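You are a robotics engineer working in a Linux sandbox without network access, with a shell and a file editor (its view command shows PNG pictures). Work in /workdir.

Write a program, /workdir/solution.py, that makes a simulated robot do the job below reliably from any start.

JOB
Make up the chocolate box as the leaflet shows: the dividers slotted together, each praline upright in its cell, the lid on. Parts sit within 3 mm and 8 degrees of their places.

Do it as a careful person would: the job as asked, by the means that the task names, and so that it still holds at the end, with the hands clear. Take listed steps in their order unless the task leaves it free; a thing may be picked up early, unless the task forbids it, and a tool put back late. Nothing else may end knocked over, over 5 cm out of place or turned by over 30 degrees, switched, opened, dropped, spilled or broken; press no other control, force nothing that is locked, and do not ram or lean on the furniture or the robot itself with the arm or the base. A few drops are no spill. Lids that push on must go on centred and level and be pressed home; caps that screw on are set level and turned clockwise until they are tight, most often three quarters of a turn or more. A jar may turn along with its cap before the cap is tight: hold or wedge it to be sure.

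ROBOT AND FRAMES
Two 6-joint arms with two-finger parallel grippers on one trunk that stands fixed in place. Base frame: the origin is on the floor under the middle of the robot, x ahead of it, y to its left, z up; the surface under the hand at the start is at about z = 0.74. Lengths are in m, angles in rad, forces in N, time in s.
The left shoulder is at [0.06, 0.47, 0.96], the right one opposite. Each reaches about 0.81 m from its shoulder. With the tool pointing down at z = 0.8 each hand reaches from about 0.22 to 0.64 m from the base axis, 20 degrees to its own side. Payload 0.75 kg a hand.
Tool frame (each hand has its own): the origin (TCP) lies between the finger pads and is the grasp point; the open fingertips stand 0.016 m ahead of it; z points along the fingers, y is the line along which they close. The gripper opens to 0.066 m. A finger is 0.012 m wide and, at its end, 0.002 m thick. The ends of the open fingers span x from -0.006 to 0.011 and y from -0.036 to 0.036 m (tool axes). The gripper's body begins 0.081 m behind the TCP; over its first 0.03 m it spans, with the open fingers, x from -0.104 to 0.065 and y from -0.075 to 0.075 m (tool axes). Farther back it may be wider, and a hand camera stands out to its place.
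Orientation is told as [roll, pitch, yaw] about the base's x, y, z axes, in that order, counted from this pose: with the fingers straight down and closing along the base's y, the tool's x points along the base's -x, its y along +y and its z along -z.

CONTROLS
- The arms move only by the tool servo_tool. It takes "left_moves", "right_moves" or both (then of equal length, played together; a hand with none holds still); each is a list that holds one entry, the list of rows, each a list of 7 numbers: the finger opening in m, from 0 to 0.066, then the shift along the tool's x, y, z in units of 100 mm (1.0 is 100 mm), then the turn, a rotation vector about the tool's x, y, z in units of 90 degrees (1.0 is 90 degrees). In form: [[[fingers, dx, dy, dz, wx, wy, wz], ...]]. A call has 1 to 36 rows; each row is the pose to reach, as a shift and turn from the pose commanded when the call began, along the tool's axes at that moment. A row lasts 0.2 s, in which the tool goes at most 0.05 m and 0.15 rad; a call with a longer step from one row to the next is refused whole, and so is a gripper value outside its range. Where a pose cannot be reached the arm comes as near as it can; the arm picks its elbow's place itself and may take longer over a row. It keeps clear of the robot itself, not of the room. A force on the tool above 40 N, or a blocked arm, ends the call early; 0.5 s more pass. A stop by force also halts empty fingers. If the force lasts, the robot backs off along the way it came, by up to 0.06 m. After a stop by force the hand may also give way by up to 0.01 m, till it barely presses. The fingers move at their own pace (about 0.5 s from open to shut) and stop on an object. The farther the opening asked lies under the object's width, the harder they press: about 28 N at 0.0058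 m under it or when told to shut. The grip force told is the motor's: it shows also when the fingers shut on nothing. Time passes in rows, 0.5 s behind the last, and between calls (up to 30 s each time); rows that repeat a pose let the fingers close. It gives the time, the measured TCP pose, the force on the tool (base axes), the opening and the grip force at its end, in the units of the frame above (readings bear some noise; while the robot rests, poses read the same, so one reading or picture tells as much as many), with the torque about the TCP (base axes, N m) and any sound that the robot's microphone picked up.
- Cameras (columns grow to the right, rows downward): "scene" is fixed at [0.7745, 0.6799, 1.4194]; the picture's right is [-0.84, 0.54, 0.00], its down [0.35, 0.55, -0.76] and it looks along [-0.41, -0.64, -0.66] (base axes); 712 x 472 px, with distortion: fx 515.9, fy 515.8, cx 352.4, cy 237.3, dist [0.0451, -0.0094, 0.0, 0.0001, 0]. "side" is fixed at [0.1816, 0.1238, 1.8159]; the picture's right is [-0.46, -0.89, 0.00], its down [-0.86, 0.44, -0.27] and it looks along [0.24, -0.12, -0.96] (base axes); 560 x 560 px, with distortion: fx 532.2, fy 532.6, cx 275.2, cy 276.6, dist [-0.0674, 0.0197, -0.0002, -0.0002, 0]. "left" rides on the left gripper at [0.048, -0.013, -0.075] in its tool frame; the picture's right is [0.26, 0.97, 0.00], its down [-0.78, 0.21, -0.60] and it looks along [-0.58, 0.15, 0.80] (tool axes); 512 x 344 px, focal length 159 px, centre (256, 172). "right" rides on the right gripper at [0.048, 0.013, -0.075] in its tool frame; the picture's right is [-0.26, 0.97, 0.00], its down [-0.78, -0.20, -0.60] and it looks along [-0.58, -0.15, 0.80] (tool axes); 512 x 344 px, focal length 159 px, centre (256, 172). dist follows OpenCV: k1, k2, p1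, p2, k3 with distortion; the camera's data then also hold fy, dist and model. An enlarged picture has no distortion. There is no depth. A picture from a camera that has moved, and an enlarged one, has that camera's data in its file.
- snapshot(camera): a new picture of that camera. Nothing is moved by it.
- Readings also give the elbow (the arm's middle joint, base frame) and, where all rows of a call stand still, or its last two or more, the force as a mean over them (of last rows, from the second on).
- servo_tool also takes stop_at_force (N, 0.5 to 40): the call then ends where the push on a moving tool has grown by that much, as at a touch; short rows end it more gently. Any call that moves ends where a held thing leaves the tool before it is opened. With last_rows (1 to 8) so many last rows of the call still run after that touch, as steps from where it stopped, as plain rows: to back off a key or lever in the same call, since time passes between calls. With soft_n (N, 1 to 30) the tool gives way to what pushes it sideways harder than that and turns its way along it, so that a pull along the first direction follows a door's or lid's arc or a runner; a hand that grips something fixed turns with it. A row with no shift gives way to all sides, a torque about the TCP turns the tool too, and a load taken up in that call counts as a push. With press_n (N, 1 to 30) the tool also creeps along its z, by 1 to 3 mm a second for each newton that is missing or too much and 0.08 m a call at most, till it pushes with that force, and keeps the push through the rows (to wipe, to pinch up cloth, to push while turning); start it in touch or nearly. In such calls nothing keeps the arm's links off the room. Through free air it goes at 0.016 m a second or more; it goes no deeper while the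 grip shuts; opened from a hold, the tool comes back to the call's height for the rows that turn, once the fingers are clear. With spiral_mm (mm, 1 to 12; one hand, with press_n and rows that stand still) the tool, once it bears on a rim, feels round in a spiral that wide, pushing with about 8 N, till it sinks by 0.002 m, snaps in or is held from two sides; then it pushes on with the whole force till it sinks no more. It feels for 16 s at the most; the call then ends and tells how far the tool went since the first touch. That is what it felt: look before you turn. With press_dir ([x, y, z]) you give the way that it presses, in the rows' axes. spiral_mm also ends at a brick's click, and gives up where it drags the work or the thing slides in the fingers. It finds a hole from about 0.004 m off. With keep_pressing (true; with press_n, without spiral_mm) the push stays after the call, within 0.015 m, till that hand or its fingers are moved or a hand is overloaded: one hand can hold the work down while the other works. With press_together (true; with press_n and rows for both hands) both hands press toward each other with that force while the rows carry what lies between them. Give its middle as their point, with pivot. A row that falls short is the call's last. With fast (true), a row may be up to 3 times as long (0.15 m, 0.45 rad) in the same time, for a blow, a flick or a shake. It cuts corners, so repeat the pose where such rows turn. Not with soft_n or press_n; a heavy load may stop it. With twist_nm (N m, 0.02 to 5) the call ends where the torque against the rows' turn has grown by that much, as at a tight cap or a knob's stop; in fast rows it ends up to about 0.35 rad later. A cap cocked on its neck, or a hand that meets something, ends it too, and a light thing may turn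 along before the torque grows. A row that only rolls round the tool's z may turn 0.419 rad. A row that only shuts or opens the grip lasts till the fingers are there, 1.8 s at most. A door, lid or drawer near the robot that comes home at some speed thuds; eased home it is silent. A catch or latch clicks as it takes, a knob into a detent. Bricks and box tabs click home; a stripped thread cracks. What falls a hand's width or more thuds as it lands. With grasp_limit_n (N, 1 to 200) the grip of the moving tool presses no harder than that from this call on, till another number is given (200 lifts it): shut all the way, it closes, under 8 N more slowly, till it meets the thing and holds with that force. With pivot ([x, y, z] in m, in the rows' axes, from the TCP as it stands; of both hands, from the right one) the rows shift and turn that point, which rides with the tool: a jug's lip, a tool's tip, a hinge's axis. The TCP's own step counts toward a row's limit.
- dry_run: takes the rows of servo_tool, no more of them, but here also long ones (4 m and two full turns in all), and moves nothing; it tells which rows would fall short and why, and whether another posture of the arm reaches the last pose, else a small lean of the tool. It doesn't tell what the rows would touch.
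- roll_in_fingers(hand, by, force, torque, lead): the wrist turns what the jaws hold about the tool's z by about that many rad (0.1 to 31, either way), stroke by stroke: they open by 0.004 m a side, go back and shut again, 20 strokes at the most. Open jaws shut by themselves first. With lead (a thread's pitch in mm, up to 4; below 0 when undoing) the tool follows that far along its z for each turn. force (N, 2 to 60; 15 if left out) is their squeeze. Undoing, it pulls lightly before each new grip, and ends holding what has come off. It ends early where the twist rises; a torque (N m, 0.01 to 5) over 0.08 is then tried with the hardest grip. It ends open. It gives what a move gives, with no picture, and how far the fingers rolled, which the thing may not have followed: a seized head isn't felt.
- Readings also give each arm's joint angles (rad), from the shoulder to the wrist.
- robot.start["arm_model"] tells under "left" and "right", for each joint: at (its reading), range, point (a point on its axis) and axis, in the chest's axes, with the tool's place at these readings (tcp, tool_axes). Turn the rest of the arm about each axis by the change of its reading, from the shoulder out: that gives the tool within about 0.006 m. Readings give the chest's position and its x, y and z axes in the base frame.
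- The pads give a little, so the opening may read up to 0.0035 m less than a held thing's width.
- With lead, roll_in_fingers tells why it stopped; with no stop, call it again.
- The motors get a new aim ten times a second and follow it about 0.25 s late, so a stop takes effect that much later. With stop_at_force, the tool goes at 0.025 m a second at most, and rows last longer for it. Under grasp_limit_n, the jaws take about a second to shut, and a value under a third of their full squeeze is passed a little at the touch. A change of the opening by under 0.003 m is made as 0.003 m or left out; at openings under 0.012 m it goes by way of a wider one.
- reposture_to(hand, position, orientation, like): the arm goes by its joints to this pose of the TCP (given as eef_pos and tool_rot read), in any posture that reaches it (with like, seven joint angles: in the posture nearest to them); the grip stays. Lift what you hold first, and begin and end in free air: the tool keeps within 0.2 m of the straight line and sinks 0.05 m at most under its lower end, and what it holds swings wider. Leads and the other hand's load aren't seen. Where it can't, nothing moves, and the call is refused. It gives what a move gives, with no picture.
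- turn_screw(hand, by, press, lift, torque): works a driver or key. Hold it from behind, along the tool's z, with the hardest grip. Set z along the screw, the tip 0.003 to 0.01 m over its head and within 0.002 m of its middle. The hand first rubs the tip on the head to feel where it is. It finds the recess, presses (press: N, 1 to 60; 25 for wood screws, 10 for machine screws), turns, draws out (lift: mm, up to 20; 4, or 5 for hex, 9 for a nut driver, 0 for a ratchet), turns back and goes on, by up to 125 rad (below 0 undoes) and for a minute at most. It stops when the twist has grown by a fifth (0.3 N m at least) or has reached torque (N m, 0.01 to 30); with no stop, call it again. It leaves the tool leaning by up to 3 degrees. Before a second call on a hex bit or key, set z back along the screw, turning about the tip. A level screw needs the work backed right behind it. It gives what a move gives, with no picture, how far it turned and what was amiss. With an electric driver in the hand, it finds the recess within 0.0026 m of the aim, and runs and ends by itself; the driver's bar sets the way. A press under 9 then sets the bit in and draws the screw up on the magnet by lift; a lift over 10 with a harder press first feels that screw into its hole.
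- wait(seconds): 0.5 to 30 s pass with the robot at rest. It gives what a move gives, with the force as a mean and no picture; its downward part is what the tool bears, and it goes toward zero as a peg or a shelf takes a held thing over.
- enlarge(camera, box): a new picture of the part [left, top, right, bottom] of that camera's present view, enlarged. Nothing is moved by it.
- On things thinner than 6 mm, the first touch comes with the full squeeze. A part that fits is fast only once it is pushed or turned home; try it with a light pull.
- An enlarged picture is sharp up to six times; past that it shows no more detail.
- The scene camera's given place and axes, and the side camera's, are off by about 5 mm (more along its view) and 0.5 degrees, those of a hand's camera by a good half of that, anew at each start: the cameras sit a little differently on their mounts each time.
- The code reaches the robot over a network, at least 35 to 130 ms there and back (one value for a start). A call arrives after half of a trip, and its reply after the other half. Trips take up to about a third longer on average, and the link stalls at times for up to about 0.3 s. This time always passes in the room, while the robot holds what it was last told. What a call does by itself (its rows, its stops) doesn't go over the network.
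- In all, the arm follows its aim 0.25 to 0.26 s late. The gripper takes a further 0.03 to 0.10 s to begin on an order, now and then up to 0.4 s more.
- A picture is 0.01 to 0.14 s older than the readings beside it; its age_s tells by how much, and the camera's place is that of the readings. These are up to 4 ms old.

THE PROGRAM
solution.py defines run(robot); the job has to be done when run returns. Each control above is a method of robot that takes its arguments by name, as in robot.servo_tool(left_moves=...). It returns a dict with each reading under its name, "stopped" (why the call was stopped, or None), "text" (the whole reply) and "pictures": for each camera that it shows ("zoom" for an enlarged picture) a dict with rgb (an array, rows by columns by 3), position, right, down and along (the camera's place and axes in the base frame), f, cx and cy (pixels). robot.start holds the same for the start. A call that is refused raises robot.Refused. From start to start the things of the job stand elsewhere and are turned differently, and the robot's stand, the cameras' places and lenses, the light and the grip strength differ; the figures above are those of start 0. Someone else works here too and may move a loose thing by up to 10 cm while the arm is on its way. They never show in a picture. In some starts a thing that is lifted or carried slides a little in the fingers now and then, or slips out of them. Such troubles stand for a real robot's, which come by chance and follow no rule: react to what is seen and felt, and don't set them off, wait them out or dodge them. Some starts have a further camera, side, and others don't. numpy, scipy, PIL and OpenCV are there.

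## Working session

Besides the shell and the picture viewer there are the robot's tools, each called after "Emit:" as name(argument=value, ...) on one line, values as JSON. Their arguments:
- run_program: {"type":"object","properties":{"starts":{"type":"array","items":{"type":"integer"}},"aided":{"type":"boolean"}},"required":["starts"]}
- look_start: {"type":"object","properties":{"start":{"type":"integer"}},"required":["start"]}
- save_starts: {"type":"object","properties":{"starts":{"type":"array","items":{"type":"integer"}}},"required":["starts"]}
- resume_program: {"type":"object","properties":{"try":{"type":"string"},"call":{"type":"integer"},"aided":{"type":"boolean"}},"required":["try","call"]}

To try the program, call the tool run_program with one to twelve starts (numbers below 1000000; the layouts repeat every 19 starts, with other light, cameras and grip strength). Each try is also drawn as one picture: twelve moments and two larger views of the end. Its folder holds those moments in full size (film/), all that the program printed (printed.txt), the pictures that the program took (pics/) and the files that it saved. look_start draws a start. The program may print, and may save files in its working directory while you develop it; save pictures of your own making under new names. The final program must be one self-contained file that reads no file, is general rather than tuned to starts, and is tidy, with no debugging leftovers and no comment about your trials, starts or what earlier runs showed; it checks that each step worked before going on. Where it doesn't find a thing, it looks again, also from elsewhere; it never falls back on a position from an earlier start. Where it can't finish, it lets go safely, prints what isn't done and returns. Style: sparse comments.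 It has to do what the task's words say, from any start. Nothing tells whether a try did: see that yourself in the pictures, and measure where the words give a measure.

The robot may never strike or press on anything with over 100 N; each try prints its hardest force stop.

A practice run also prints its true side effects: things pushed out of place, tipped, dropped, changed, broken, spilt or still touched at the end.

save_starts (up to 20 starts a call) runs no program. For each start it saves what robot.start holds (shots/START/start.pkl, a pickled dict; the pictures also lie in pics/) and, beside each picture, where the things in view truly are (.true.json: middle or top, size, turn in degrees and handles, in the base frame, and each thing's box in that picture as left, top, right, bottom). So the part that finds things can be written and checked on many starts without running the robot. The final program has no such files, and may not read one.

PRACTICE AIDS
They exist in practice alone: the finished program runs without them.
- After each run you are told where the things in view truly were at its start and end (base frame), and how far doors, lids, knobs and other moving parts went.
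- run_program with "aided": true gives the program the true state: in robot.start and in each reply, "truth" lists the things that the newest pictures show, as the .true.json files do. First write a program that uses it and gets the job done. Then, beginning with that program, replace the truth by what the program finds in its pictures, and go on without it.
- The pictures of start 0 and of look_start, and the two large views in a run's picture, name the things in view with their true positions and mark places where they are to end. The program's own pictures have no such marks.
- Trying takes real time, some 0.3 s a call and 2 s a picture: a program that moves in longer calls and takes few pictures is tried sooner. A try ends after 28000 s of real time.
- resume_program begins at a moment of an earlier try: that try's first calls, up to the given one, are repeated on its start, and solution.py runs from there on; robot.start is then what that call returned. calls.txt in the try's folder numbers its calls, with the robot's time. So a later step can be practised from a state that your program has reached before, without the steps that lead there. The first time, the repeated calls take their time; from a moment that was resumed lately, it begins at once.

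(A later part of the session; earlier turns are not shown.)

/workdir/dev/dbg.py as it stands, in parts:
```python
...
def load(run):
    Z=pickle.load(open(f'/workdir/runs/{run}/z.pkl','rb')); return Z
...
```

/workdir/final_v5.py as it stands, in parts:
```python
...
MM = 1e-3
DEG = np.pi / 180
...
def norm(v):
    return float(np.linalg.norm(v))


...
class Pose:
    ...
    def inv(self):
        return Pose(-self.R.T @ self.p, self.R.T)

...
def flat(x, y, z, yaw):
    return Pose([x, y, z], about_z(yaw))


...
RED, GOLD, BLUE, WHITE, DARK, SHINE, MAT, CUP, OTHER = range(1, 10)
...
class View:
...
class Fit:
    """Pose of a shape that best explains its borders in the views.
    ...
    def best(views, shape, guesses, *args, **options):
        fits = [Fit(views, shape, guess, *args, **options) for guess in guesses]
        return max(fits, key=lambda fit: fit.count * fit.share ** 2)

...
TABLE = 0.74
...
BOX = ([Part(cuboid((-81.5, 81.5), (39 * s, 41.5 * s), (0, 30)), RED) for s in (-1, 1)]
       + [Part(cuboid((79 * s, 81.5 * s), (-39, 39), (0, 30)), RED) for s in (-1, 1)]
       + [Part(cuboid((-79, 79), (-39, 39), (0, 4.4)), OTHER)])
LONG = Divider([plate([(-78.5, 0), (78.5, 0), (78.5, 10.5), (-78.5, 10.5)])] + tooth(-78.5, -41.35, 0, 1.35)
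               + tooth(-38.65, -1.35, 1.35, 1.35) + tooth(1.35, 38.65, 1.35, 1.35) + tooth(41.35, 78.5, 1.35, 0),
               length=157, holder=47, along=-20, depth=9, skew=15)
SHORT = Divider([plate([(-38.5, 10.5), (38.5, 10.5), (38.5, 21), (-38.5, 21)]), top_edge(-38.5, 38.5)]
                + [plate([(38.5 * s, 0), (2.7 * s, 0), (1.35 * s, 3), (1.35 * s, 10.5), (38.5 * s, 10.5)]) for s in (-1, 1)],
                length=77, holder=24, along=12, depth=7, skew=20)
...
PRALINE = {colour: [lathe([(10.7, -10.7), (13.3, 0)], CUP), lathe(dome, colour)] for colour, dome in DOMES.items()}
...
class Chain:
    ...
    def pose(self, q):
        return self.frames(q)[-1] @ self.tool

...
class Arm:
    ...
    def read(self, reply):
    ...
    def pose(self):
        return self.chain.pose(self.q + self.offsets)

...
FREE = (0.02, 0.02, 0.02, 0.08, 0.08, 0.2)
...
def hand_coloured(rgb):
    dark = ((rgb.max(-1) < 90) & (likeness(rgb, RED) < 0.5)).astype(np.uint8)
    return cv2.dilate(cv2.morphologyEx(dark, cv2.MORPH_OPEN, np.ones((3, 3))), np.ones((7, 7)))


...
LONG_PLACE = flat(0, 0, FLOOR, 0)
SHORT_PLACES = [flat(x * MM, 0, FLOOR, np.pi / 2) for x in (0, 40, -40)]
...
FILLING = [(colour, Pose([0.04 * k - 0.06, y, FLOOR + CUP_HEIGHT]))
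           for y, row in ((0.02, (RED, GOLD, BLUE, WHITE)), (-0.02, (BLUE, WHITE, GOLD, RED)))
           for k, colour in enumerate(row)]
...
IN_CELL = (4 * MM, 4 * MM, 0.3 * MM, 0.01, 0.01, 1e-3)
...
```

```bash
cd /workdir && cat src/70_table.py src/85_lid.py
```

```text
# ---------------------------------------------------------------- what stands where; the box

TIP = 16 * MM
PAD = np.array([2.5 * MM, 0, TIP])
RESTING = (0.02, 0.02, 6 * MM, 5 * DEG, 5 * DEG, 0.2)
LEVEL = (0.02, 0.02, 0.7 * MM, 0.3 * DEG, 0.3 * DEG, 0.2)


def pinch(x, y, z, yaw, lean=0.0):
    """Tool pose with the fingertips at this point."""
    return Pose([x, y, z], pointing_down(yaw, lean)) @ Pose([0, 0, -TIP])


def alike(a, b):
    """Whether two poses of the box are much the same, whichever way round it is."""
    change = (b.inv @ turned_like(a, b)).vector
    return norm(change[:3]) < 0.012 and norm(change[3:]) < 6 * DEG


def both_ways(pose):
    return [pose, pose @ flat(0, 0, 0, np.pi)]


def hand_coloured(rgb):
    dark = ((rgb.max(-1) < 90) & (likeness(rgb, RED) < 0.5)).astype(np.uint8)
    return cv2.dilate(cv2.morphologyEx(dark, cv2.MORPH_OPEN, np.ones((3, 3))), np.ones((7, 7)))


class Table(Cell):
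    def __init__(self, robot):
        super().__init__(robot)
        self.lid, self.dividers, self.sweets, self.packed = None, {LONG: [], SHORT: []}, [], []
        self.holders, self.relief, self.spot = [], None, None

    # ------------------------------------------------------------ finding

    def searches(self, arm, near):
        """Sets of pictures of a growing area."""
        views = []
        for side, slant in ((0, 0), (0.6, 0.3), (-0.6, 0.3)):
            if self.visit(arm, self.viewpoint(arm, near, 0.3, side, slant)):
                views.append(self.look(arm))
                yield views
        for each in self.arms:
            self.park(each)
        yield self.survey()

    def close_up(self, arm, shape, guess, stuffs, sigma, reach=(6, 3, 1.5, 1), others=()):
        view = self.zoom(arm, corners(shape, guess))
        fit = Fit([view], shape, guess, stuffs, sigma, reach, others=others)
        log('close',arm.side,view.n,fit.pose,round(fit.share,2),fit.count); keep(view,[(shape,fit.pose)],[fit])  #DBG
        return fit

    def clear_ground(self, *spared):
        things = [(self.box, 163, 83), (self.lid, 168, 88)]
        things += [(pose, kind.length, 20) for kind, poses in self.dividers.items() for pose in poses]
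        clear = (self.front > 0) & (GRID[..., 0] < 0.72) & ~self.leaflet
        for pose, length, width in things:
            if pose is not None and not any(pose is other for other in spared):
                clear &= ~footprint(pose, length + 20, width + 24)
        return clear

    def chart(self, spared=None):
        """Notes how high things stand on the table, but for the praline at spared."""
        heights = np.where(self.mats, BOARD, TABLE) + np.minimum(np.cumsum(self.leaflet, 0) * CELL * 2.2, 0.2)
        heights[~self.clear_ground(self.box) & (self.front > 0) & (GRID[..., 0] < 0.72) & ~self.leaflet] = BOARD + 0.04
        for pose in self.holders:
            heights[footprint(pose, 110, 36) & self.mats] = BOARD + 0.04
        heights[footprint(self.box, 169, 89)] = TABLE + RIM
        for point in self.sweets:
            if spared is None or norm(point - spared) > 0.012:
                heights[np.linalg.norm(GRID - point[:2], axis=-1) < 0.016] = point[2] + 0.013
        self.relief = heights.astype(np.float32)

    def clearance(self, tool, gap):
        points = tool @ np.vstack([finger_points(gap), HAND_POINTS])
        at = np.clip(np.round((points[:, :2] - GRID[0, 0]) / CELL).astype(int), 0, np.array(GRID.shape[:2]) - 1)
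        return (points[:, 2] - self.relief[at[:, 0], at[:, 1]]).min()

    def open_ground(self, arm):
        """Points between the shoulders on level ground with room round them, the handiest first."""
        ground = self.relief
        uneven = (cv2.morphologyEx(ground, cv2.MORPH_GRADIENT, np.ones((3, 3))) > 0) | (ground > BOARD + MM)
        uneven |= (self.front < 0.02) | (np.abs(GRID[..., 1]) > abs(arm.chain.shoulder[1]))
        room = cv2.distanceTransform((~uneven).astype(np.uint8), cv2.DIST_L2, 3) * CELL
        value = np.minimum(room, 0.07) - 2 * (np.linalg.norm(GRID - arm.chain.shoulder[:2], axis=-1) - 0.43) ** 2
        value -= 0.02 * np.abs(GRID[..., 1] - 0.25 * arm.outward) + (room < 0.02)
        for _ in range(6):
            at = np.unravel_index(value.argmax(), value.shape)
            value[np.linalg.norm(GRID - GRID[at], axis=-1) < 0.05] = -9
            yield np.r_[GRID[at], ground[at]]

    def let_go(self, arm):
        """Sets down what the hand still holds, and parks it."""
        if arm.opening == 0 and arm.gap > 0.3 * MM:
            self.chart()
            point = next(self.open_ground(arm))
            self.travel(arm, pinch(*point + UP * 0.017, arm.bearing(point)))
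            arm.grip(0.04)
        self.rise(arm)
        arm.opening = WIDE
        self.park(arm)

    def box_in(self, views):
        for guess in [self.box] + box_candidates(views, bool(self.packed)):
            fit = Fit(views, BOX, turned_like(guess, self.box), [RED], FREE, (8, 4, 2), 4 * MM, self.contents(guess))
            if fit.share > 0.55 and not (self.lid and norm(fit.pose.p - self.lid.p) < 0.06):
                return level(fit.pose, fit.pose.p[2])
        return None

    def find_box(self, arm):
        for views in self.searches(arm, self.box.p):
            guess = self.box_in(views)
            if guess:
                self.box = guess
                self.visit(arm, self.viewpoint(arm, guess.p + UP * RIM / 2, 0.22))
                fit = self.close_up(arm, BOX, guess, [RED], FREE, others=self.contents(guess))
                if fit.share > 0.7:
                    self.box = fit.pose
                    return
        raise Trouble("the box is not found")

    def sweets_in(self, views):
        views = [copy(view) for view in views]
        for view in views:
            view.hidden = view.hidden.copy()
            for shape, pose in ((BOX, self.box), (LID, self.lid)):
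                if pose and view.depth(corners(shape, pose)).min() > 0:
                    view.paint(view.hidden, corners(shape, pose))
        return praline_candidates(views, self.clear_ground())

    def contents(self, box):
        return [(shape, box @ place) for shape, place in self.packed]

    def lid_in(self, views):
        guesses = [guess + UP * rise for guess in lid_candidates(views)
                   for rise in ((0,) if norm(guess.p - self.box.p) > 0.1 else (0, 0.012, 0.024))]
        return Fit.best(views, LID, guesses, [RED, GOLD], RESTING, (8, 5, 3, 2), 4 * MM).pose if guesses else None

    def find_dividers(self, views, kind):
        self.dividers[kind] = []
        clear = self.clear_ground(self.lid) & (np.linalg.norm(GRID - self.left.chain.shoulder[:2], axis=-1) < 0.66)
        if self.lid:
            clear &= ~footprint(self.lid, 184, 60)
        guesses = divider_candidates(views, kind.length, clear)[:1 if kind is LONG else 3]
        self.dividers[kind] = [Fit(views, kind, guess, [SHINE], STANDING, (3, 2), 3 * MM).pose for guess in guesses]

    def take_stock(self):
        views = self.survey()
        own = [view for view in views if view.pose.p[1] > -0.05]
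        self.front = table_front(views)
        self.mats, self.leaflet = ground_marks(views)
        self.mats &= ~footprint(self.box, 185, 105)
        self.lid = self.lid_in(own)
        self.find_dividers(own, LONG)
        self.find_dividers(own, SHORT)
        self.holders = self.dividers[LONG] + self.dividers[SHORT]
        self.sweets = self.sweets_in(views)
        log('stock',.16-self.front[0,340],self.lid,list(self.dividers.values()),np.array(self.sweets)[:,:2].round(3).tolist())  #DBG

    # ------------------------------------------------------------ the box

    def standing_things(self):
        taken = ~self.clear_ground(self.box)
        for sweet in self.sweets[:9]:
            taken |= np.linalg.norm(GRID - sweet[:2], axis=-1) < 0.022
        return taken

    def work_spot(self):
        """A place on the bare table where both hands reach all of the box."""
        taken = (self.standing_things() | self.mats | (self.front < 4 * MM)).astype(np.float32)
        left, right = (arm.chain.shoulder[:2] for arm in self.arms)
        facing = np.arctan2(GRID[..., 1] - left[1], GRID[..., 0] - left[0])

        def score(mean):
            R = about_z(mean.yaw)[:2, :2]
            to_left = np.max([np.linalg.norm(GRID + R @ [x, 0] - left, axis=-1) for x in (-0.04, 0.04)], 0)
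            to_right = np.max([np.linalg.norm(GRID + R @ [x, y] - right, axis=-1)
                               for x in (-0.06, 0.06) for y in (-0.02, 0.02)], 0)
            cost = ((np.maximum(to_left - 0.53, 0) / 0.03) ** 2 + (np.maximum(to_right - 0.6, 0) / 0.06) ** 2
                    + (wrap(mean.yaw - facing, np.pi) / 0.8) ** 2)
            return 8 - cost - 3000 * mean(taken, border(163, 83, -99, 4)) - 30 * mean(taken, border(163, 83, -99, 14))

        value, spot = matches(score, TABLE, 1, 0, np.arange(0, 180, 7.5) * DEG)[0]
        log('spot',spot,value)  #DBG
        if value < -8:
            raise Trouble("there is no room for the box")
        return spot

    def set_out(self):
        """Brings the box to a free place within reach of both hands."""
        self.park(self.right)
        self.spot = self.work_spot()
        self.bring_box(self.left)
        self.park(self.left)

    def bring_box(self, arm):
        for _ in range(6):
            try:
                self.find_box(arm)
                if alike(self.box, self.spot):
                    return
                self.carry_box(arm, self.spot)
            except Stopped:
                self.let_go(arm)
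        raise Trouble("the box could not be brought within reach")

    def carry_box(self, arm, spot):
        walls = [(x, y, 0) for x in range(-50, 51, 20) for y in (-40.25, 40.25)] + cuboid((-80.25, 80.25), (-10, 10), (90,))
        depth, opening = (8 * MM, 0.013) if self.packed else (14 * MM, 0.03)
        options = []
        for x, y, yaw in walls:
            for lean in np.arange(0, 0.65, 0.1):
                for back in (0, 180):
                    grip = pinch(x * MM, y * MM, RIM - depth, (yaw + back) * DEG, lean)
                    for goal in both_ways(spot) + [flat(*spot.p + [0.06, 0, 0], self.box.yaw)]:
                        stretch = max(arm.stretch(self.box @ grip), arm.stretch(goal @ grip))
                        cost = (np.hypot(x, y) / 50) ** 2 + (lean / 0.3) ** 2 + (max(stretch - 0.53, 0) / 0.03) ** 2
                        cost += abs(wrap(goal.yaw - self.box.yaw)) + 50 * (not alike(goal, spot))
                        options += [(cost, grip, goal)] if stretch < 0.58 else []
        options.sort(key=lambda option: option[0])
        for _, grip, goal in options:
            spin = wrap(goal.yaw - self.box.yaw)
            way = [flat(*(self.box.p + (goal.p - self.box.p) * k), self.box.yaw + spin * k) for k in np.linspace(0, 1, 7)]
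            if all(arm.can(pose @ grip + UP * 0.03, 0.59) for pose in way):
                break
        else:
            raise Trouble("the box is out of reach")
        taken = self.standing_things()
        lift = UP * (0.04 if any((footprint(pose, 175, 95) & taken).any() for pose in way) else 0.018)
        log('carry',grip,goal,lift)  #DBG
        arm.opening = 0.03
        self.travel(arm, self.box @ grip + UP * 0.03)
        fit = self.close_up(arm, BOX, self.box, [RED], STANDING, others=self.contents(self.box))
        arm.opening = opening
        if fit.share < 0.7:
            return
        arm.line(fit.pose @ grip + UP * 0.018, fit.pose @ grip)
        arm.trim(fit.pose @ grip, within=(1.5, 1.5, 1.5))
        arm.grip(0, grasp_limit_n=200)
        log('wall',arm.gap)  #DBG
        if 0.4 * MM < arm.gap < 4 * MM:
            arm.line(arm.pose + lift, *[pose @ grip + lift for pose in way[1:]])
            arm.line(goal @ grip + UP * MM, step=0.008)
            self.box = goal
        arm.grip(min(opening, 0.02))
        arm.line(arm.pose + UP * 0.035)
        arm.opening = WIDE

    def station(self):
        """Sets the right hand's camera beside the box."""
        for side in (0, 0.3, -0.3):
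            pose = self.viewpoint(self.right, self.box.p + UP * RIM, 0.33, side, 0.45, ahead=0.45)
            self.right.opening = WIDE
            if pose and (norm(pose.p - self.right.pose.p) < 0.03 or self.visit(self.right, pose)):
                return
        raise Trouble("there is no view of the box")

    def track_box(self, view, things=()):
        """The box's pose, if it is still near where it was last seen."""
        guess, others = level(self.box, TABLE), self.contents(self.box) + list(things)
        fit = Fit([view], BOX, guess, [RED], LEVEL, (8, 4, 2, 1), others=others)
        if fit.share < 0.72:
            nearby = [guess @ Pose(shift) for shift in np.array(cuboid((-9, 9), (-6, 6), (0,))) * MM]
            other = Fit.best([view], BOX, nearby, [RED], LEVEL, (8, 4, 2, 1), others=others)
            fit = other if other.count > fit.count else fit
        log('  watch',view.n,fit.pose,round(fit.share,2),fit.count); keep(view,[(BOX,fit.pose)],[fit])  #DBG
        return fit.pose if fit.share > 0.6 else None

    def watch(self, things=()):
        """Both hands' views of the box and of things at it, in the left arm's frame; None if the box is gone."""
        views, poses = [], []
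        points = np.vstack([corners(BOX, self.box)] + [corners(*thing) for thing in things])
        for arm in self.arms:
            views.append(self.zoom(arm, points))
            poses.append(self.track_box(views[-1], things))
            if poses[-1] is None:
                return None
        self.box = poses[0]
        views[1].pose = poses[0] @ poses[1].inv @ views[1].pose
        self.mask(views[1], self.right)
        views[1].hidden &= hand_coloured(views[1].rgb)
        return views

    def overlook(self, poses, things=()):
        """Watches the box and things in it (box axes), with the left hand at the first of poses() that it reaches."""
        for _ in range(3):
            self.left.opening = WIDE
            if any(pose and self.left.can(pose, 0.6) and self.visit(self.left, pose) for pose in poses()):
                views = self.watch([(shape, self.box @ place) for shape, place in things])
                if views:
                    return views
                self.recover_box()
        raise Trouble("the box is not seen")

    def recover_box(self):
        """Finds the box with the right hand and sets it back, while the left one waits aside."""
        self.park(self.left)
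        self.bring_box(self.right)
        self.station()


# ---------------------------------------------------------------- the lid

LID_PLACE = flat(0, 0, 17.5 * MM, 0)
BY_BOW = pinch(0, 0, LID_HEIGHT + 2 * MM, 0)
HANGING = (4 * MM, 1 * MM, 3 * MM, 2 * DEG, 3 * DEG, 1 * DEG)
WIDELY = (10, 6, 3, 1.5, 1)
TWISTS = [flat(0, 0, 0, angle * DEG) for angle in (0, 7, -7, 15, -15, 180)]


def by_print(view, lid):
    """The lid's pose with the roses at its edge toward -y; the leaflet has them over the near row."""
    strip = np.array(cuboid(range(-70, 71, 2), range(-37, -27, 2), (14,))) * MM

    def redness(pose):
        pixels = view.project(pose @ strip)[None]
        return (likeness(view.colours(pixels), RED) * view.shows(pixels)).sum()

    log('print',[round(float(redness(p))) for p in both_ways(lid)])  #DBG
    return max(both_ways(lid), key=redness)


class LidStep:
    """The left hand takes the lid by its bow and presses it on, while the right hand's camera follows the box."""

    def __init__(self, table):
        self.table, self.arm = table, table.left
        self.held, self.bridge, self.on_box = BY_BOW.inv, None, False
        self.taken_at, self.failures = None, 0

    def run(self):
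        for _ in range(16):
            try:
                if self.holds() and self.failures >= 2:
                    self.put_back()
                elif self.holds():
                    self.put_on()
                elif self.bridge is None:
                    self.prepare()
                elif not self.on_box:
                    self.fetch()
                elif self.inspect():
                    return
            except Stopped:
                continue
        raise Trouble("the lid could not be put on")

    def holds(self):
        return self.arm.opening == 0 and 0.01 < self.arm.gap < 0.024

    def facing(self):
        return turned_like(self.table.box, flat(0, 0, 0, self.arm.bearing(self.table.box.p)))

    def tool(self, depth, out=0.0, tilt=0.0):
        """Holds the lid's nearest corner depth mm under the rim, out mm off the box and tilt mm below the rest."""
        box = self.facing()
        x, y = np.where((box.inv @ self.arm.chain.shoulder)[:2] > 0, 1, -1)
        corner = np.array([83 * x, 43 * y, 0]) * MM
        slant = turn([-y * tilt / 86, x * tilt / 166, 0])
        shift = np.array([out * x, out * y, -depth]) * MM + UP * RIM
        return box @ Pose(corner + shift, slant) @ Pose(-corner) @ self.held.inv

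    def in_reach(self):
        return all(self.arm.can(self.tool(depth, -5), 0.595) for depth in (-45, 12))

    def watch(self, things=()):
        """The box as the right hand's camera sees it, or None."""
        table = self.table
        pose = table.track_box(table.zoom(table.right, corners(BOX, table.box)), things)
        return pose and level(pose, TABLE)

    def sight(self, guess, sigma, others=()):
        """The lid's fit near this guess, or None; its long sides alone would fit anywhere along them."""
        fit = self.table.close_up(self.arm, LID, guess, [RED], sigma, WIDELY, others)
        if fit.share < 0.78:
            guesses = shifted(guess, range(-24, 25, 12), pitches=(0, -10, 10))
            fit = Fit.best(fit.views, LID, guesses, [RED], sigma, WIDELY, others=others)
            log('   again',fit.pose,round(fit.share,2))  #DBG
        return fit if fit.share > 0.7 else None

    def prepare(self):
        """The lid will hide the box from the left camera, so both cameras measure it beforehand."""
        table, arm = self.table, self.arm
        table.station()
        if self.in_reach():
            arm.opening = WIDE
            table.travel(arm, self.tool(-30))
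            own = table.close_up(arm, BOX, level(table.box, TABLE), [RED], LEVEL, others=table.contents(table.box))
            other = self.watch()
            if own.share > 0.7 and other:
                table.box = level(own.pose, own.pose.p[2])
                self.bridge = table.box @ other.inv
                return
        table.recover_box()

    def find(self):
        table, arm = self.table, self.arm
        arm.opening = WIDE
        for views in table.searches(arm, table.lid.p if table.lid else arm.chain.shoulder * [1, 1, 0] + [0.3, -0.08, TABLE]):
            guess = table.lid_in(views)
            if guess:
                table.visit(arm, table.viewpoint(arm, guess.p + UP * LID_HEIGHT, 0.2))
                fit = self.sight(guess, RESTING)
                if fit:
                    table.lid = by_print(*fit.views, fit.pose)
                    return
        raise Trouble("the lid is not found")

    def fetch(self):
        """Takes the lid the way round that it goes on; beyond the wrist's range, the closing fingers turn it a little."""
        table, arm = self.table, self.arm
        self.find()
        lid = table.lid @ table.box.inv @ self.facing()
        twist = next((each for each in TWISTS if all(arm.can(lid @ each @ BY_BOW + UP * up, 0.6) for up in (0, 0.05))), None)
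        if twist is None:
            raise Trouble("the lid is out of reach")
        arm.opening = 0.04
        table.travel(arm, lid @ twist @ BY_BOW + UP * 0.04)
        fit = self.sight(lid, RESTING)
        if fit:
            goal = fit.pose @ twist @ BY_BOW
            arm.line(goal + UP * 0.02, goal, step=0.008)
            arm.trim(goal, PAD, (1.5, 1, 1), 8)
            self.held, self.taken_at, self.failures = arm.pose.inv @ fit.pose @ twist, arm.pose, 0
            arm.grip(0, grasp_limit_n=200)
            log('lid gripped',arm.gap,arm.reply['left_grip_force'],self.held,round(twist.yaw/DEG),arm.q/DEG)  #DBG
            if self.holds():
                arm.line(arm.pose + UP * 0.02, arm.pose + UP * 0.07, step=0.012)
            else:
                arm.grip(0.04)

    def put_back(self):
        """Sets the lid down where it was taken, for a new grip."""
        arm = self.arm
        arm.carry(self.taken_at + UP * 0.05)
        arm.line(self.taken_at + UP * 2 * MM, step=0.006)
        arm.grip(0.04)
        arm.line(arm.pose + UP * 0.04, step=0.01)
        self.table.lid = self.taken_at @ BY_BOW.inv

    def measure(self):
        """Measures the lid in the hand and the box under it; tells whether both were seen."""
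        table, arm = self.table, self.arm
        fit = self.sight(arm.pose @ self.held, HANGING)
        if fit:
            self.held = arm.pose.inv @ fit.pose
        box = self.watch([(LID, arm.pose @ self.held)])
        log('  held',self.held)  #DBG
        if box:
            table.box = self.bridge @ box
        else:
            table.recover_box()
        return box is not None

    def put_on(self):
        """Hooks one corner over the box, draws it snug, levels the lid and presses it home."""
        table, arm = self.table, self.arm
        table.station()
        if not self.in_reach():
            return table.recover_box()
        arm.carry(self.tool(-45))
        table.lid = level(table.box, TABLE)
        if not self.measure():
            return None
        arm.line(self.tool(-6, 4.5, 8), step=0.008)
        if not self.measure():
            return None
        arm.trim(self.tool(-6, 4.5, 8), self.held.p, (1.2, 1.2, 1.5), 6)
        arm.line(self.tool(5, 4.5, 8), step=0.003)
        arm.trim(self.tool(5, 4.5, 8), self.held.p, (1.5, 1.5, 1), 4)
        log('  hooked',self.tool(5,4.5,8).inv@arm.pose,arm.force,true_lid(table))  #DBG
        home = self.tool(12.5, -5)
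        arm.line(self.tool(5, -3, 8), self.tool(5, -5), home, step=0.002)
        log('  down',home.inv@arm.pose,arm.force,true_lid(table))  #DBG
        if arm.pose.p[2] - home.p[2] > 5 * MM:
            self.failures += 1
            return arm.line(arm.pose + UP * 0.015, arm.pose + UP * 0.05, step=0.005)
        self.on_box, table.box = True, turned_like(level(home @ self.held, table.box.p[2]), table.box)
        arm.line(home + UP * -0.011, step=0.002)
        arm.send([arm.aim] * 3)
        log('  pressed',home.inv@arm.pose,arm.force,true_lid(table))  #DBG
        arm.line(home + UP * MM, step=0.004)
        arm.grip(0.034)
        return arm.line(arm.pose + UP * 0.04, step=0.01)

    def inspect(self):
        """Tells whether the lid lies level, right down on the box."""
        table, arm = self.table, self.arm
        arm.opening = WIDE
        table.visit(arm, table.viewpoint(arm, table.box.p + UP * RIM, 0.22, slant=0.3))
        home = table.box @ LID_PLACE
        lid = self.sight(home, RESTING, [(BOX, table.box)])
        log('LID',lid and (home.inv@lid.pose,round(lid.share,2)),true_lid(table))  #DBG
        self.on_box = lid is not None and abs(lid.pose.p[2] - home.p[2]) < 3 * MM and lid.pose.tilt < 2.2 * DEG
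        return self.on_box
```

```bash
cd /workdir && cat src/20_vision.py src/30_shapes.py; sed -n 280,332p src/80_pralines.py
```

```text
# ---------------------------------------------------------------- pictures and model fitting

RED, GOLD, BLUE, WHITE, DARK, SHINE, MAT, CUP, OTHER = range(1, 10)


def ramp(x, low, high):
    return np.clip((x - low) / (high - low), 0, 1)


def likeness(rgb, stuff):
    """Grows the more a colour looks like this stuff; only differences count for SHINE, WHITE and DARK."""
    log = np.log(rgb + 12.0)
    red, yellow = log[..., 0] - log[..., 1], log[..., 1] - log[..., 2]
    if stuff == RED:
        return ramp(red, 0.35, 0.8)
    if stuff == GOLD:
        return ramp(yellow, 0.3, 0.6) * ramp(red, 0.85, 0.6)
    if stuff == SHINE:
        return likeness(rgb, GOLD) + 1.5 * log[..., 1]
    if stuff == BLUE:
        return ramp(yellow, -0.15, -0.45)
    if stuff == MAT:
        return ramp(red + 0.5 * yellow, 0.14, 0.02) * ramp(rgb.max(-1), 45, 70)
    if stuff == CUP:
        brown = np.maximum(ramp(red - 0.8 * yellow, 0.02, 0.14), ramp(rgb.max(-1), 32, 20))
        return brown * ramp(red, 0.85, 0.6) * ramp(yellow, -0.2, -0.08) * ramp(rgb.max(-1), 125, 95)
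    if stuff == WHITE:
        return 1.5 * log.min(-1)
    return -1.2 * log.max(-1)


def colour_balance(rgb):
    """Gains that take the green or purple cast out of a camera's picture of the table."""
    lit = np.log(rgb[rgb.min(-1) >= np.median(rgb.min(-1))] + 12.0)
    cast = np.median(lit @ [1, -1.8, 0.8]) + 0.03
    return np.exp([0, np.clip(cast / 1.8, -0.05, 0.05), 0], dtype=np.float32)


class View:
    def __init__(self, picture):
        self.rgb = picture["rgb"].astype(np.float32)
        axes = np.array([picture["right"], picture["down"], picture["along"]]).T
        self.pose = Pose(picture["position"], Rotation.from_matrix(axes).as_matrix())
        self.f = picture["f"]
        self.centre = np.array([picture["cx"], picture["cy"]]) - 0.5
        self.dist = picture.get("dist", (0, 0))
        self.size = np.array(self.rgb.shape[1::-1])
        self.hidden = np.zeros(self.rgb.shape[:2], np.uint8)

    def depth(self, points):
        return (np.asarray(points) - self.pose.p) @ self.pose.R[:, 2]

    def project(self, points):
        q = self.pose.inv @ points
        x = q[..., :2] / np.maximum(q[..., 2:], 2 * MM)
        if self.dist[0]:
            r = np.minimum((x * x).sum(-1, keepdims=True), 1.5)
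            x = x * (1 + self.dist[0] * r + self.dist[1] * r * r)
        return x * self.f + self.centre

    def rays(self, pixels):
        x = (np.asarray(pixels) - self.centre) / self.f
        return np.concatenate([x, np.ones_like(x[..., :1])], -1) @ self.pose.R.T

    def colours(self, pixels):
        u = np.asarray(pixels, np.float32)
        return cv2.remap(self.rgb, u[..., 0], u[..., 1], cv2.INTER_LINEAR, borderMode=cv2.BORDER_REPLICATE)

    def shows(self, pixels, margin=2):
        inside = (pixels >= margin).all(-1) & (pixels <= self.size - 1 - margin).all(-1)
        u = np.clip(np.round(pixels), 0, self.size - 1).astype(int)
        return inside & (self.hidden[u[..., 1], u[..., 0]] == 0)

    def paint(self, mask, points, value=1):
        outline = cv2.convexHull(np.round(np.clip(self.project(points), -2e4, 2e4) * 8).astype(np.int32))
        cv2.fillConvexPoly(mask, outline, value, cv2.LINE_8, 3)


class Part:
    """A convex solid of one stuff, from its corners in mm."""

    def __init__(self, corners, stuff):
        hull = ConvexHull(np.array(corners, float) * MM)
        self.stuff, self.corners = stuff, hull.points[hull.vertices]
        _, first, face = np.unique(hull.equations.round(6) + 0.0, axis=0, return_index=True, return_inverse=True)
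        face = face.ravel()
        self.planes = hull.equations[first]
        edges = [(np.delete(hull.simplices[i], k), face[i], face[j])
                 for i, row in enumerate(hull.neighbors) for k, j in enumerate(row) if face[i] < face[j]]
        self.edges = hull.points[np.array([e[0] for e in edges])]
        self.sides = np.array([e[1:] for e in edges])

    def outline(self, eye, step):
        """Points on the edges that bound the solid as seen from eye, and their directions."""
        front = self.planes[:, :3] @ eye + self.planes[:, 3] > 0
        edges = self.edges[front[self.sides[:, 0]] != front[self.sides[:, 1]]]
        along = edges[:, 1] - edges[:, 0]
        length = np.linalg.norm(along, axis=1)
        count = np.maximum(np.where(length > 1.5 * MM, 2, 1), np.round(length / step)).astype(int)
        which = np.repeat(np.arange(len(edges)), count)
        share = (np.arange(len(which)) - (np.cumsum(count) - count)[which] + 0.5) / count[which]
        return edges[which, 0] + along[which] * share[:, None], (along / length[:, None])[which]

    def hit(self, eye, rays):
        speed = rays @ self.planes[:, :3].T
        t = -(self.planes[:, :3] @ eye + self.planes[:, 3]) / np.where(speed == 0, 1e-12, speed)
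        enter, leave = np.where(speed < 0, t, -np.inf).max(1), np.where(speed < 0, np.inf, t).min(1)
        return np.where((enter < leave) & (enter > 0), enter, np.inf)


def cast(bodies, eye, rays):
    depth, stuff = np.full(len(rays), np.inf), np.zeros(len(rays), int)
    for shape, pose in bodies:
        local_eye, local_rays = pose.inv @ eye, rays @ pose.R
        for part in shape:
            t = part.hit(local_eye, local_rays)
            stuff[t < depth] = part.stuff
            depth = np.minimum(depth, t)
    return depth, stuff


def contour(view, shape, pose, stuff, step, others=()):
    """Visible border of a stuff: model points, pixels, outward normals, depths."""
    found = [part.outline(pose.inv @ view.pose.p, step) for part in shape if stuff != SHINE or part.stuff == SHINE]
    points, along = np.vstack([f[0] for f in found]), np.vstack([f[1] for f in found])
    pixels, depth = view.project(pose @ points), view.depth(pose @ points)
    tangent = view.project(pose @ (points + along * 1e-4)) - pixels
    length = np.linalg.norm(tangent, axis=1)
    keep = (depth > 0.02) & (length * depth > 0.1e-4 * view.f) & view.shows(pixels, 3)
    points, pixels, depth = points[keep], pixels[keep], depth[keep]
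    normal = tangent[keep][:, ::-1] * [-1, 1] / length[keep, None]
    aside = normal * (3e-5 * view.f / depth)[:, None]
    bodies = [(shape, pose), *others]
    (t0, s0), (t1, s1) = (cast(bodies, view.pose.p, view.rays(pixels + k * aside)) for k in (-1, 1))
    if stuff == GOLD:
        s0, s1 = np.where(s0 == SHINE, GOLD, s0), np.where(s1 == SHINE, GOLD, s1)
    keep = ((s0 == stuff) != (s1 == stuff)) & (np.minimum(t0, t1) > depth - 1.2 * MM)
    normal = np.where((s0 == stuff)[:, None], normal, -normal)
    return points[keep], pixels[keep], normal[keep], depth[keep]


def find_edges(view, pixels, normal, stuff, reach):
    """Where, along each normal and within reach pixels, the stuff ends."""
    m = 4
    x = np.arange(-2 * int(reach + 4), 2 * int(reach + 4) + 1) * 0.5
    line = pixels[:, None] + x[None, :, None] * normal[:, None]
    tangent = (normal[:, ::-1] * [-1, 1])[:, None]
    rgb = sum(view.colours(line + k * tangent) for k in (-1, 0, 1)) / 3
    like = likeness(rgb, stuff)

    def at(values, k):
        return values[:, m + 1 + k:len(x) - m - 1 + k]

    drop = np.minimum(np.maximum(at(like, -m), at(like, -2)) - at(like, m), 1)
    slope = np.linalg.norm(at(rgb, 1) - at(rgb, -1), axis=-1)
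    score = np.where(drop > 0.3, drop * np.sqrt(slope), 0) * np.exp(-0.5 * (at(x[None], 0) / reach) ** 2)
    best = score.argmax(1) + m + 1
    window = rgb[np.arange(len(rgb))[:, None], best[:, None] + np.arange(-m - 1, m + 2)]
    rise = (window * (window[:, -2] - window[:, 1])[:, None]).sum(-1)
    rise = rise[:, 2:] - rise[:, :-2]
    rise = np.maximum(rise - 0.35 * rise.max(1, keepdims=True), 0)
    offset = x[best] + (rise * np.arange(-m, m + 1) * 0.5).sum(1) / (rise.sum(1) + 1e-6)
    edge = pixels + offset[:, None] * normal
    return edge, (score.max(1) > 0.8) & view.shows(edge + 2 * normal) & view.shows(edge - 2 * normal)


class Fit:
    """Pose of a shape that best explains its borders in the views.

    sigma: how far (m, rad, in the shape's axes) it may lie from the guess; reach: search widths in mm."""

    def __init__(self, views, shape, guess, stuffs, sigma, reach=(4, 2, 1), step=2 * MM, others=()):
        self.views, self.pose, self.share, self.count, self.info = views, guess, 0.0, 0, np.zeros((6, 6))
        stiff = 1 / np.array(sigma) ** 2
        for width in reach:
            self.marks, expected = [], 0
            for view in views:
                for stuff in stuffs:
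                    points, pixels, normal, depth = contour(view, shape, self.pose, stuff, step, others)
                    if len(points):
                        wide = max(2.0, width * MM * view.f / np.median(depth))
                        edge, ok = find_edges(view, pixels, normal, stuff, wide)
                        self.marks.append((view, points[ok], edge[ok], normal[ok]))
                        expected += len(points)
            if sum(len(mark[1]) for mark in self.marks) < 8:
                return
            for k in range(7):
                slopes, miss, noise = self.misses()
                scale = np.maximum(1.5 * noise, 0.6 * width * MM * 0.7 ** k)
                weight = 0.25 / (noise * (1 + (miss / scale) ** 2)) ** 2
                self.info = slopes.T @ (slopes * weight[:, None])
                pull = slopes.T @ (weight * miss) + stiff * (self.pose.inv @ guess).vector
                self.pose = self.pose @ moved(np.linalg.solve(self.info + np.diag(stiff), pull))
        self.count = int((np.abs(miss) < 3 * noise).sum())
        self.share = self.count / expected

    @staticmethod
    def best(views, shape, guesses, *args, **options):
        fits = [Fit(views, shape, guess, *args, **options) for guess in guesses]
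        return max(fits, key=lambda fit: fit.count * fit.share ** 2)

    def misses(self):
        slopes, miss, noise = [], [], []
        for view, points, edge, normal in self.marks:
            q = view.pose.inv @ (self.pose @ points)
            pixel = q[:, 2] / view.f
            out = np.c_[normal, -(normal * q[:, :2]).sum(1) / q[:, 2]] @ view.pose.R.T @ self.pose.R
            slopes.append(np.c_[out, np.cross(points, out)])
            miss.append(((edge - view.project(self.pose @ points)) * normal).sum(1) * pixel)
            noise.append(np.hypot(0.3 * pixel, 0.12 * MM))
        return np.vstack(slopes), np.concatenate(miss), np.concatenate(noise)


# ---------------------------------------------------------------- the things (mm; origin in the middle of the underside)

TABLE = 0.74
BOARD = TABLE + 6 * MM
FLOOR = 3.2 * MM
RIM = 30 * MM
DIVIDER_HEIGHT = 21 * MM
LID_HEIGHT = 14 * MM


def cuboid(xs, ys, zs):
    return [(x, y, z) for x in xs for y in ys for z in zs]


def plate(outline):
    return Part([(x, y, z) for x, z in outline for y in (-1, 1)], GOLD)


def top_edge(x0, x1):
    return Part(cuboid((x0, x1), (-1, 1), (21, 21.02)), SHINE)


def tooth(x0, x1, bevel0, bevel1):
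    return [plate([(x0, 10.5), (x0, 18), (x0 + bevel0, 21), (x1 - bevel1, 21), (x1, 18), (x1, 10.5)]),
            top_edge(x0 + bevel0, x1 - bevel1)]


class Divider:
    """A kind of divider: its solids, its holder's, where it is pinched (mm) and how far askew it enters the box."""

    def __init__(self, parts, length, holder, along, depth, skew):
        self.parts, self.length, self.along, self.depth, self.skew = parts, length, along * MM, depth * MM, skew * DEG
        self.holder = [Part(cuboid((-holder, holder), (1.4 * s, 9.4 * s), (0, 6)), OTHER) for s in (-1, 1)]

    def __iter__(self):
        return iter(self.parts)


BOX = ([Part(cuboid((-81.5, 81.5), (39 * s, 41.5 * s), (0, 30)), RED) for s in (-1, 1)]
       + [Part(cuboid((79 * s, 81.5 * s), (-39, 39), (0, 30)), RED) for s in (-1, 1)]
       + [Part(cuboid((-79, 79), (-39, 39), (0, 4.4)), OTHER)])
LONG = Divider([plate([(-78.5, 0), (78.5, 0), (78.5, 10.5), (-78.5, 10.5)])] + tooth(-78.5, -41.35, 0, 1.35)
               + tooth(-38.65, -1.35, 1.35, 1.35) + tooth(1.35, 38.65, 1.35, 1.35) + tooth(41.35, 78.5, 1.35, 0),
               length=157, holder=47, along=-20, depth=9, skew=15)
SHORT = Divider([plate([(-38.5, 10.5), (38.5, 10.5), (38.5, 21), (-38.5, 21)]), top_edge(-38.5, 38.5)]
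                + [plate([(38.5 * s, 0), (2.7 * s, 0), (1.35 * s, 3), (1.35 * s, 10.5), (38.5 * s, 10.5)]) for s in (-1, 1)],
                length=77, holder=24, along=12, depth=7, skew=20)
LID = ([Part(cuboid((-84, 84), (-44, 44), (0, 14)), RED),
        Part(cuboid((-80.3, 80.3), (-40.3, 40.3), (14, 14.05)), OTHER),
        Part(cuboid((-84.3, 84.3), (-9, 9), (0.2, 14.3)), GOLD)]
       + [Part(cuboid((3 * s,), (-9, 9), (14, 25)) + cuboid((22 * s, 39 * s), (-9, 9), (14, 38)), GOLD) for s in (-1, 1)])


def lathe(profile, stuff):
    angles = np.arange(18) * 20 * DEG
    return Part([(r * np.cos(a), r * np.sin(a), z) for r, z in profile for a in angles], stuff)


# A praline's origin is the middle of its cup's rim.
CUP_HEIGHT = 11 * MM
DOMES = {RED: [(11.9, 0), (11.7, 3.5), (10.3, 7), (7, 9.1), (2, 9.8)],
         GOLD: [(12.2, 0), (12.1, 6.5), (11.1, 8.9), (8.5, 10)],
         BLUE: [(12.2, 0), (11.5, 2.9), (9, 6.9), (5.4, 9.8), (1.3, 11.3)],
         WHITE: [(12.3, 0), (12.1, 4.6), (10.9, 7.4), (7.5, 9), (3, 9.3)]}
PRALINE = {colour: [lathe([(10.7, -10.7), (13.3, 0)], CUP), lathe(dome, colour)] for colour, dome in DOMES.items()}


def fingertips(gap):
    return [Part([(x, s * (gap * 500 + y), z) for x, y, z in cuboid((-2.5, 7.6), (0, 1.45), (16,))
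                  + [(-11.4, 2.1, -14), (14.8, 2.1, -14), (-11.4, 14.7, -14), (13.5, 14.7, -14)]], DARK) for s in (-1, 1)]


def finger_hulls(gap):
    """Corner lists (m, tool axes) that enclose the fingers."""
    hulls = (cuboid((-3.3, 8.4), (-0.5, 2.2), (16.7,)) + cuboid((-19, 21), (3.5, 26), (-40,)),
             cuboid((-19, 20), (4, 24), (-36,)) + cuboid((-23, 29), (4.5, 27), (-47, -58))
             + cuboid((-23, 26), (4.5, 30), (-81,)))
    return [(np.array(hull) * MM + [0, gap / 2, 0]) * [1, s, 1] for hull in hulls for s in (-1, 1)]


HAND_HULLS = [np.array(cuboid((-104, 70), (-78, 78), (-62, -125))) * MM,
              np.array(cuboid((-70, 50), (-45, 45), (-125, -240))) * MM]
HAND_POINTS = np.array(cuboid(range(-104, 70, 13), range(-78, 79, 13), (-81,))
                       + cuboid((30, 50, 70), range(-39, 40, 13), (-64,))
                       + cuboid((-104, -60, 70), (-78, 0, 78), (-100, -125))
                       + cuboid((-70, 50), (-45, 45), range(-145, -250, -20))) * MM


def finger_points(gap):
    """Points on the fingers' outer edges (m, tool axes)."""
    return np.array([(x, s * (gap * 500 + y), 16 - h) for h in np.r_[0:20:0.5, 20:60:4] for s in (-1, 1)
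                     for x in (-2.5 - 0.3 * h, 2.5, 7.6 + 0.24 * h) for y in (0, 1.45 + 0.44 * h)]) * MM


                if self.holds():
                    self.errand()
                elif self.lost_at is not None:
                    self.retrieve(colour, place)
                elif not self.delivered:
                    self.fetch(colour, place)
                elif self.settle(colour, place):
                    return self.table.packed.append((PRALINE[colour], place))
            except Stopped:
                self.lost_at = self.arm.pose.p
        raise Trouble("a praline could not be set in its cell")

    def fetch(self, colour, place):
        fitting = [sweet for sweet in self.loose if sweet.colour == colour and sweet.pose.tilt < UPRIGHT]
        tipped = [sweet for sweet in self.loose if sweet.pose.tilt >= UPRIGHT]
        if not fitting and tipped:
            return self.stand_up(min(tipped, key=lambda each: (each.colour != colour, each.pose.tilt)))
        if not fitting:
            self.loose = []
            if not self.search() and all(sweet.colour != colour for sweet in self.loose):
                raise Trouble("a praline is not found")
            return None
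        sweet = min(fitting, key=lambda each: norm(each.pose.p - self.table.right.chain.shoulder))
        sweet.pose = Pose(sweet.pose.p)
        self.choose_hand(sweet.pose.p)
        plan = self.plan(sweet, place)
        if plan is None or plan[0] > 12 and norm(sweet.pose.p - self.arm.chain.shoulder) > 0.65:
            return self.stand_up(sweet)
        log('PACK',colour,place.p*1e3,round(plan[0],1),[(np.array([heading(R[:,1])-np.pi/2-self.table.box.yaw,np.arccos(-R[2,2])])/DEG).round() for R in plan[1:]])  #DBG
        return self.take(sweet, partial(self.put, colour, place, plan[2]), plan[1], PACKING_DEPTH + min(self.grips, 3) * MM)

    def see_box(self, arm, things=()):
        table = self.table
        pose = table.track_box(table.zoom(arm, corners(BOX, table.box)), things)
        table.box = pose or table.box
        return pose is not None

    def put(self, colour, place, R):
        table, arm = self.table, self.arm
        arm.carry(Pose(table.box @ place.p + UP * 0.045 - R @ self.held.p, R))
        guess = along_axis(arm.pose @ self.held.p, arm.pose.R @ self.held.R[:, 2])
        if not self.see_box(arm, [(PRALINE[colour], guess)]):
            table.chart()
            point = next(table.open_ground(arm))
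            self.errand = partial(self.set_down, colour, point, pointing_down(arm.bearing(point), np.arccos(-R[2, 2])))
            self.errand()
            return table.bring_box(self.use(arm))
        view = table.zoom(arm, [guess.p], 0.016)
        fit = Fit.best([view], PRALINE[colour], [guess, guess + UP * -0.004], [CUP, colour], IN_FINGERS, (5, 2.5, 1.5, 1))
        log('  in hand',view.n,round(arm.gap*1e3,1),self.held.p*1e3,arm.pose.inv@fit.pose.p*1e3,round(fit.pose.tilt/DEG),round(fit.share,2)); keep(view,[(PRALINE[colour],fit.pose)],[fit])  #DBG
        if fit.share > 0.4:
            self.held.p = arm.pose.inv @ fit.pose.p * [1, 0.5, 1]
        return self.release(place, R)
```

```bash
cd /workdir && cat > dev/y1.py <<'E'
import sys,json,glob,numpy as np,cv2
sys.path.insert(0,'/workdir'); import importlib.util
spec=importlib.util.spec_from_file_location('S','/workdir/final_v5.py'); S=importlib.util.module_from_spec(spec); spec.loader.exec_module(S)
from PIL import Image
np.set_printoptions(precision=1,suppress=True,linewidth=200)
d='runs/062_start283/pics/'
print(open(d+'597_zoom.json').read())
ims=[cv2.imread(d+f'{n}_zoom.png') for n in (597,598,600,601)]
print([i.shape for i in ims])
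cv2.imwrite('v/a.png',np.vstack([np.hstack([cv2.resize(i,(768,516)) for i in ims[:2]]),np.hstack([cv2.resize(i,(768,516)) for i in ims[2:]])]))
E
python3 dev/y1.py
```

```text
{"position": [0.2711, 0.0721, 0.9707], "right": [0.7525, 0.6579, 0.0307], "down": [0.5087, -0.6101, 0.6075], "along": [0.4184, -0.4416, -0.7937], "f": 318.8, "cx": 255.0, "cy": 344.0, "age_s": 0.104}
[(344, 512, 3), (344, 512, 3), (344, 512, 3), (344, 512, 3)]
```

View /workdir/v/a.png

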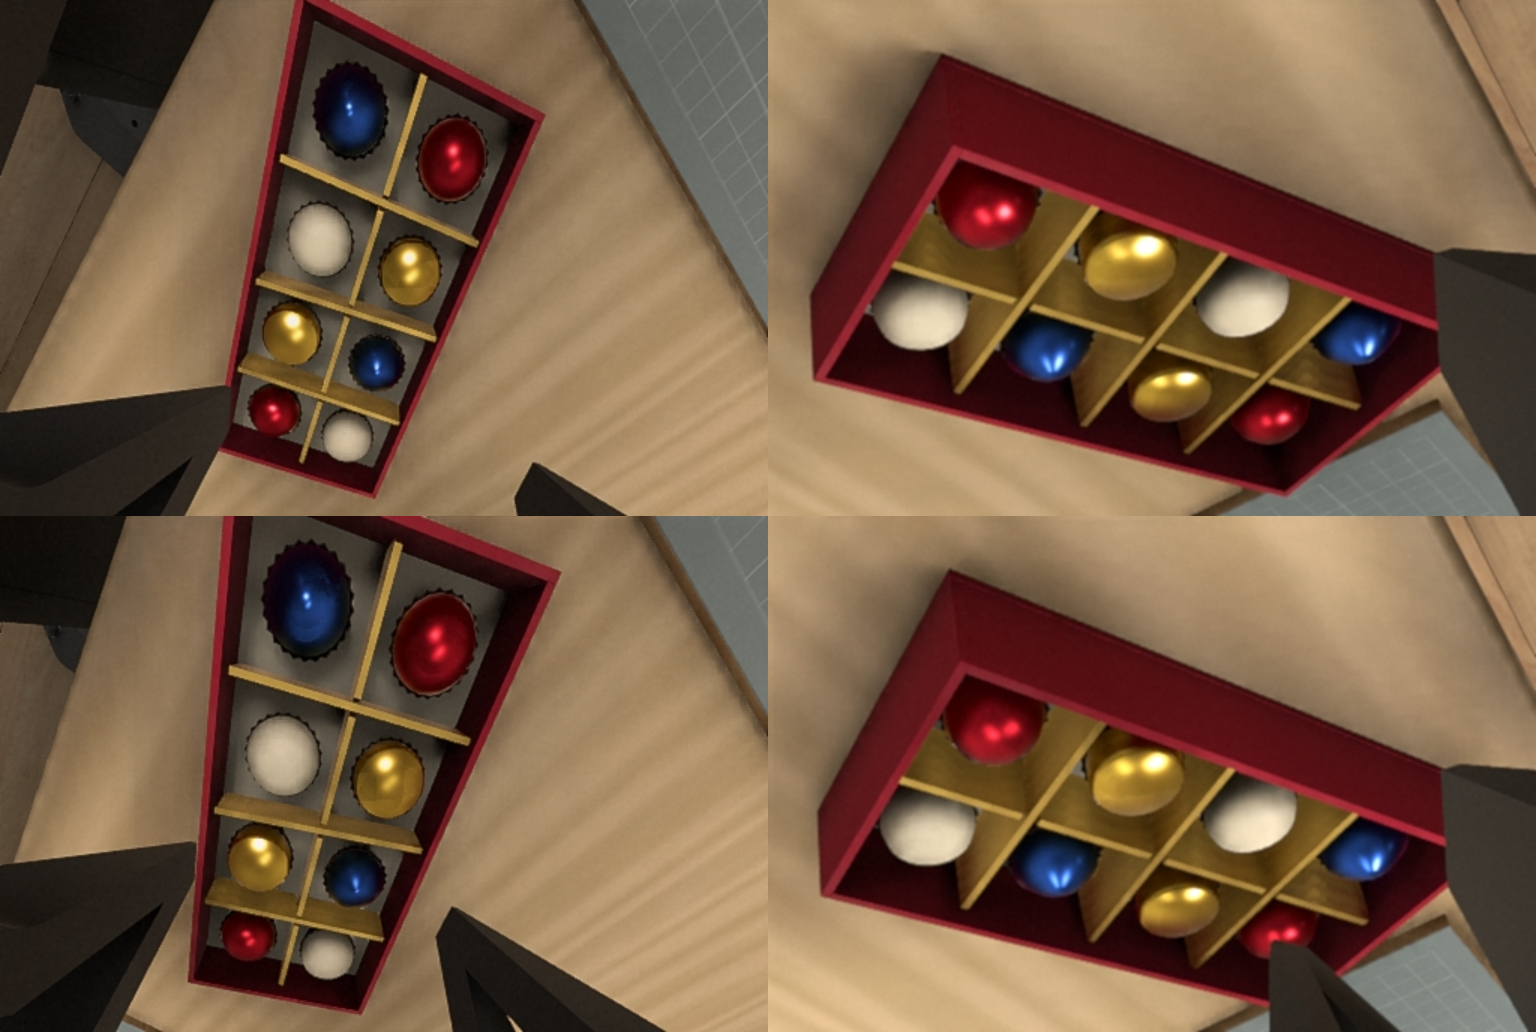

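```bash
cd /workdir && cat > dev/y1.py <<'E'
import sys,json,glob,numpy as np,cv2
sys.path.insert(0,'/workdir')
from final_v5 import *
from PIL import Image
np.set_printoptions(precision=1,suppress=True,linewidth=200)
d='runs/062_start283/pics/'
def V(n):
    p=json.load(open(d+f'{n}_zoom.json')); p['rgb']=np.array(Image.open(d+f'{n}_zoom.png').convert('RGB')); v=View(p); v.hidden=hand_coloured(v.rgb)*0; return v
packed=[(LONG,LONG_PLACE)]+[(SHORT,p) for p in SHORT_PLACES]+[(PRALINE[c],p) for c,p in FILLING]
g=flat(.296,.027,TABLE,-67*DEG)
out={}
for n in (597,598,600,601):
    v=V(n)
    gs=[g@Pose([x*MM,y*MM,z*MM]) for x in (-15,0,15) for y in (-15,0,15) for z in (-10,10)]
    f=Fit.best([v],BOX,gs,[RED],FREE,(20,12,6,3),4*MM)
    b=f.pose
    f=Fit([v],BOX,b,[RED],FREE,(4,2,1),others=[(s,b@p) for s,p in packed]); b=f.pose
    print(n,b.p*1e3,round(f.share,2),f.count)
    v.pose=b.inv@v.pose; out[n]=v
for ns in ((597,598),(597,),(598,),(600,601),(600,)):
    R=[]
    for c,p in FILLING:
        f=Fit([out[n] for n in ns],PRALINE[c],p,[CUP,c],IN_CELL,(6,3,1.5,1),others=[(BOX,Pose())]+[(s,a) for s,a in packed if norm(a.p-p.p)>MM])
        R.append((f.pose.p-p.p)[:2]*1e3)
    print(ns,*R)
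P=np.array([292,91,306,54,323,17,337,-21,256,75,273,38,286,1,303,-35]).reshape(-1,2)*MM
B=flat(.2963,.0273,0,-67*DEG)
print('truth',*[((B.inv@np.r_[q,0])-p.p)[:2]*1e3 for q,(c,p) in zip(P,FILLING)])
E
python3 dev/y1.py
```

```text
597 [300.8  27.7 737.4] 0.94 419
598 [296.3  34.8 738.4] 0.89 328
600 [297.9  26.  737.6] 0.97 379
601 [296.2  34.7 738.5] 0.84 307
(597, 598) [-0.3 -0.7] [-0.9 -1.1] [0.1 0. ] [-0.1 -1.3] [-1.  -0.2] [1.1 1.6] [ 0.2 -0.3] [-0.2  0.6]
(597,) [-0.3 -0.7] [-0.8 -1.1] [ 0.2 -0.2] [ 0.1 -1.6] [-1.2  0.4] [1.2 1.7] [ 0.1 -0.3] [-0.2  0.7]
(598,) [-1.4 -0.3] [-1.3 -0.7] [0.1 0.1] [-0.1 -1.1] [-2.  -0.2] [0.9 1.6] [0.1 0.1] [0.1 0. ]
(600, 601) [-0.3 -0.7] [-1.1 -0.7] [0.2 0.1] [ 0.  -1.4] [-1.1  0.2] [1.1 1.7] [-0.   0.1] [-0.2  0.8]
(600,) [-0.3 -0.7] [-1.1 -0.7] [0.3 0.6] [ 0.1 -1.4] [-1.1  0.3] [1.1 1.8] [-0.9  0.9] [-0.5  0.9]
truth [-0.3  0.9] [-0.8 -0.6] [-0.1  0.6] [ 0.4 -1.4] [0.3 1.5] [1.  2.7] [0.2 0.2] [-0.   1.8]
```

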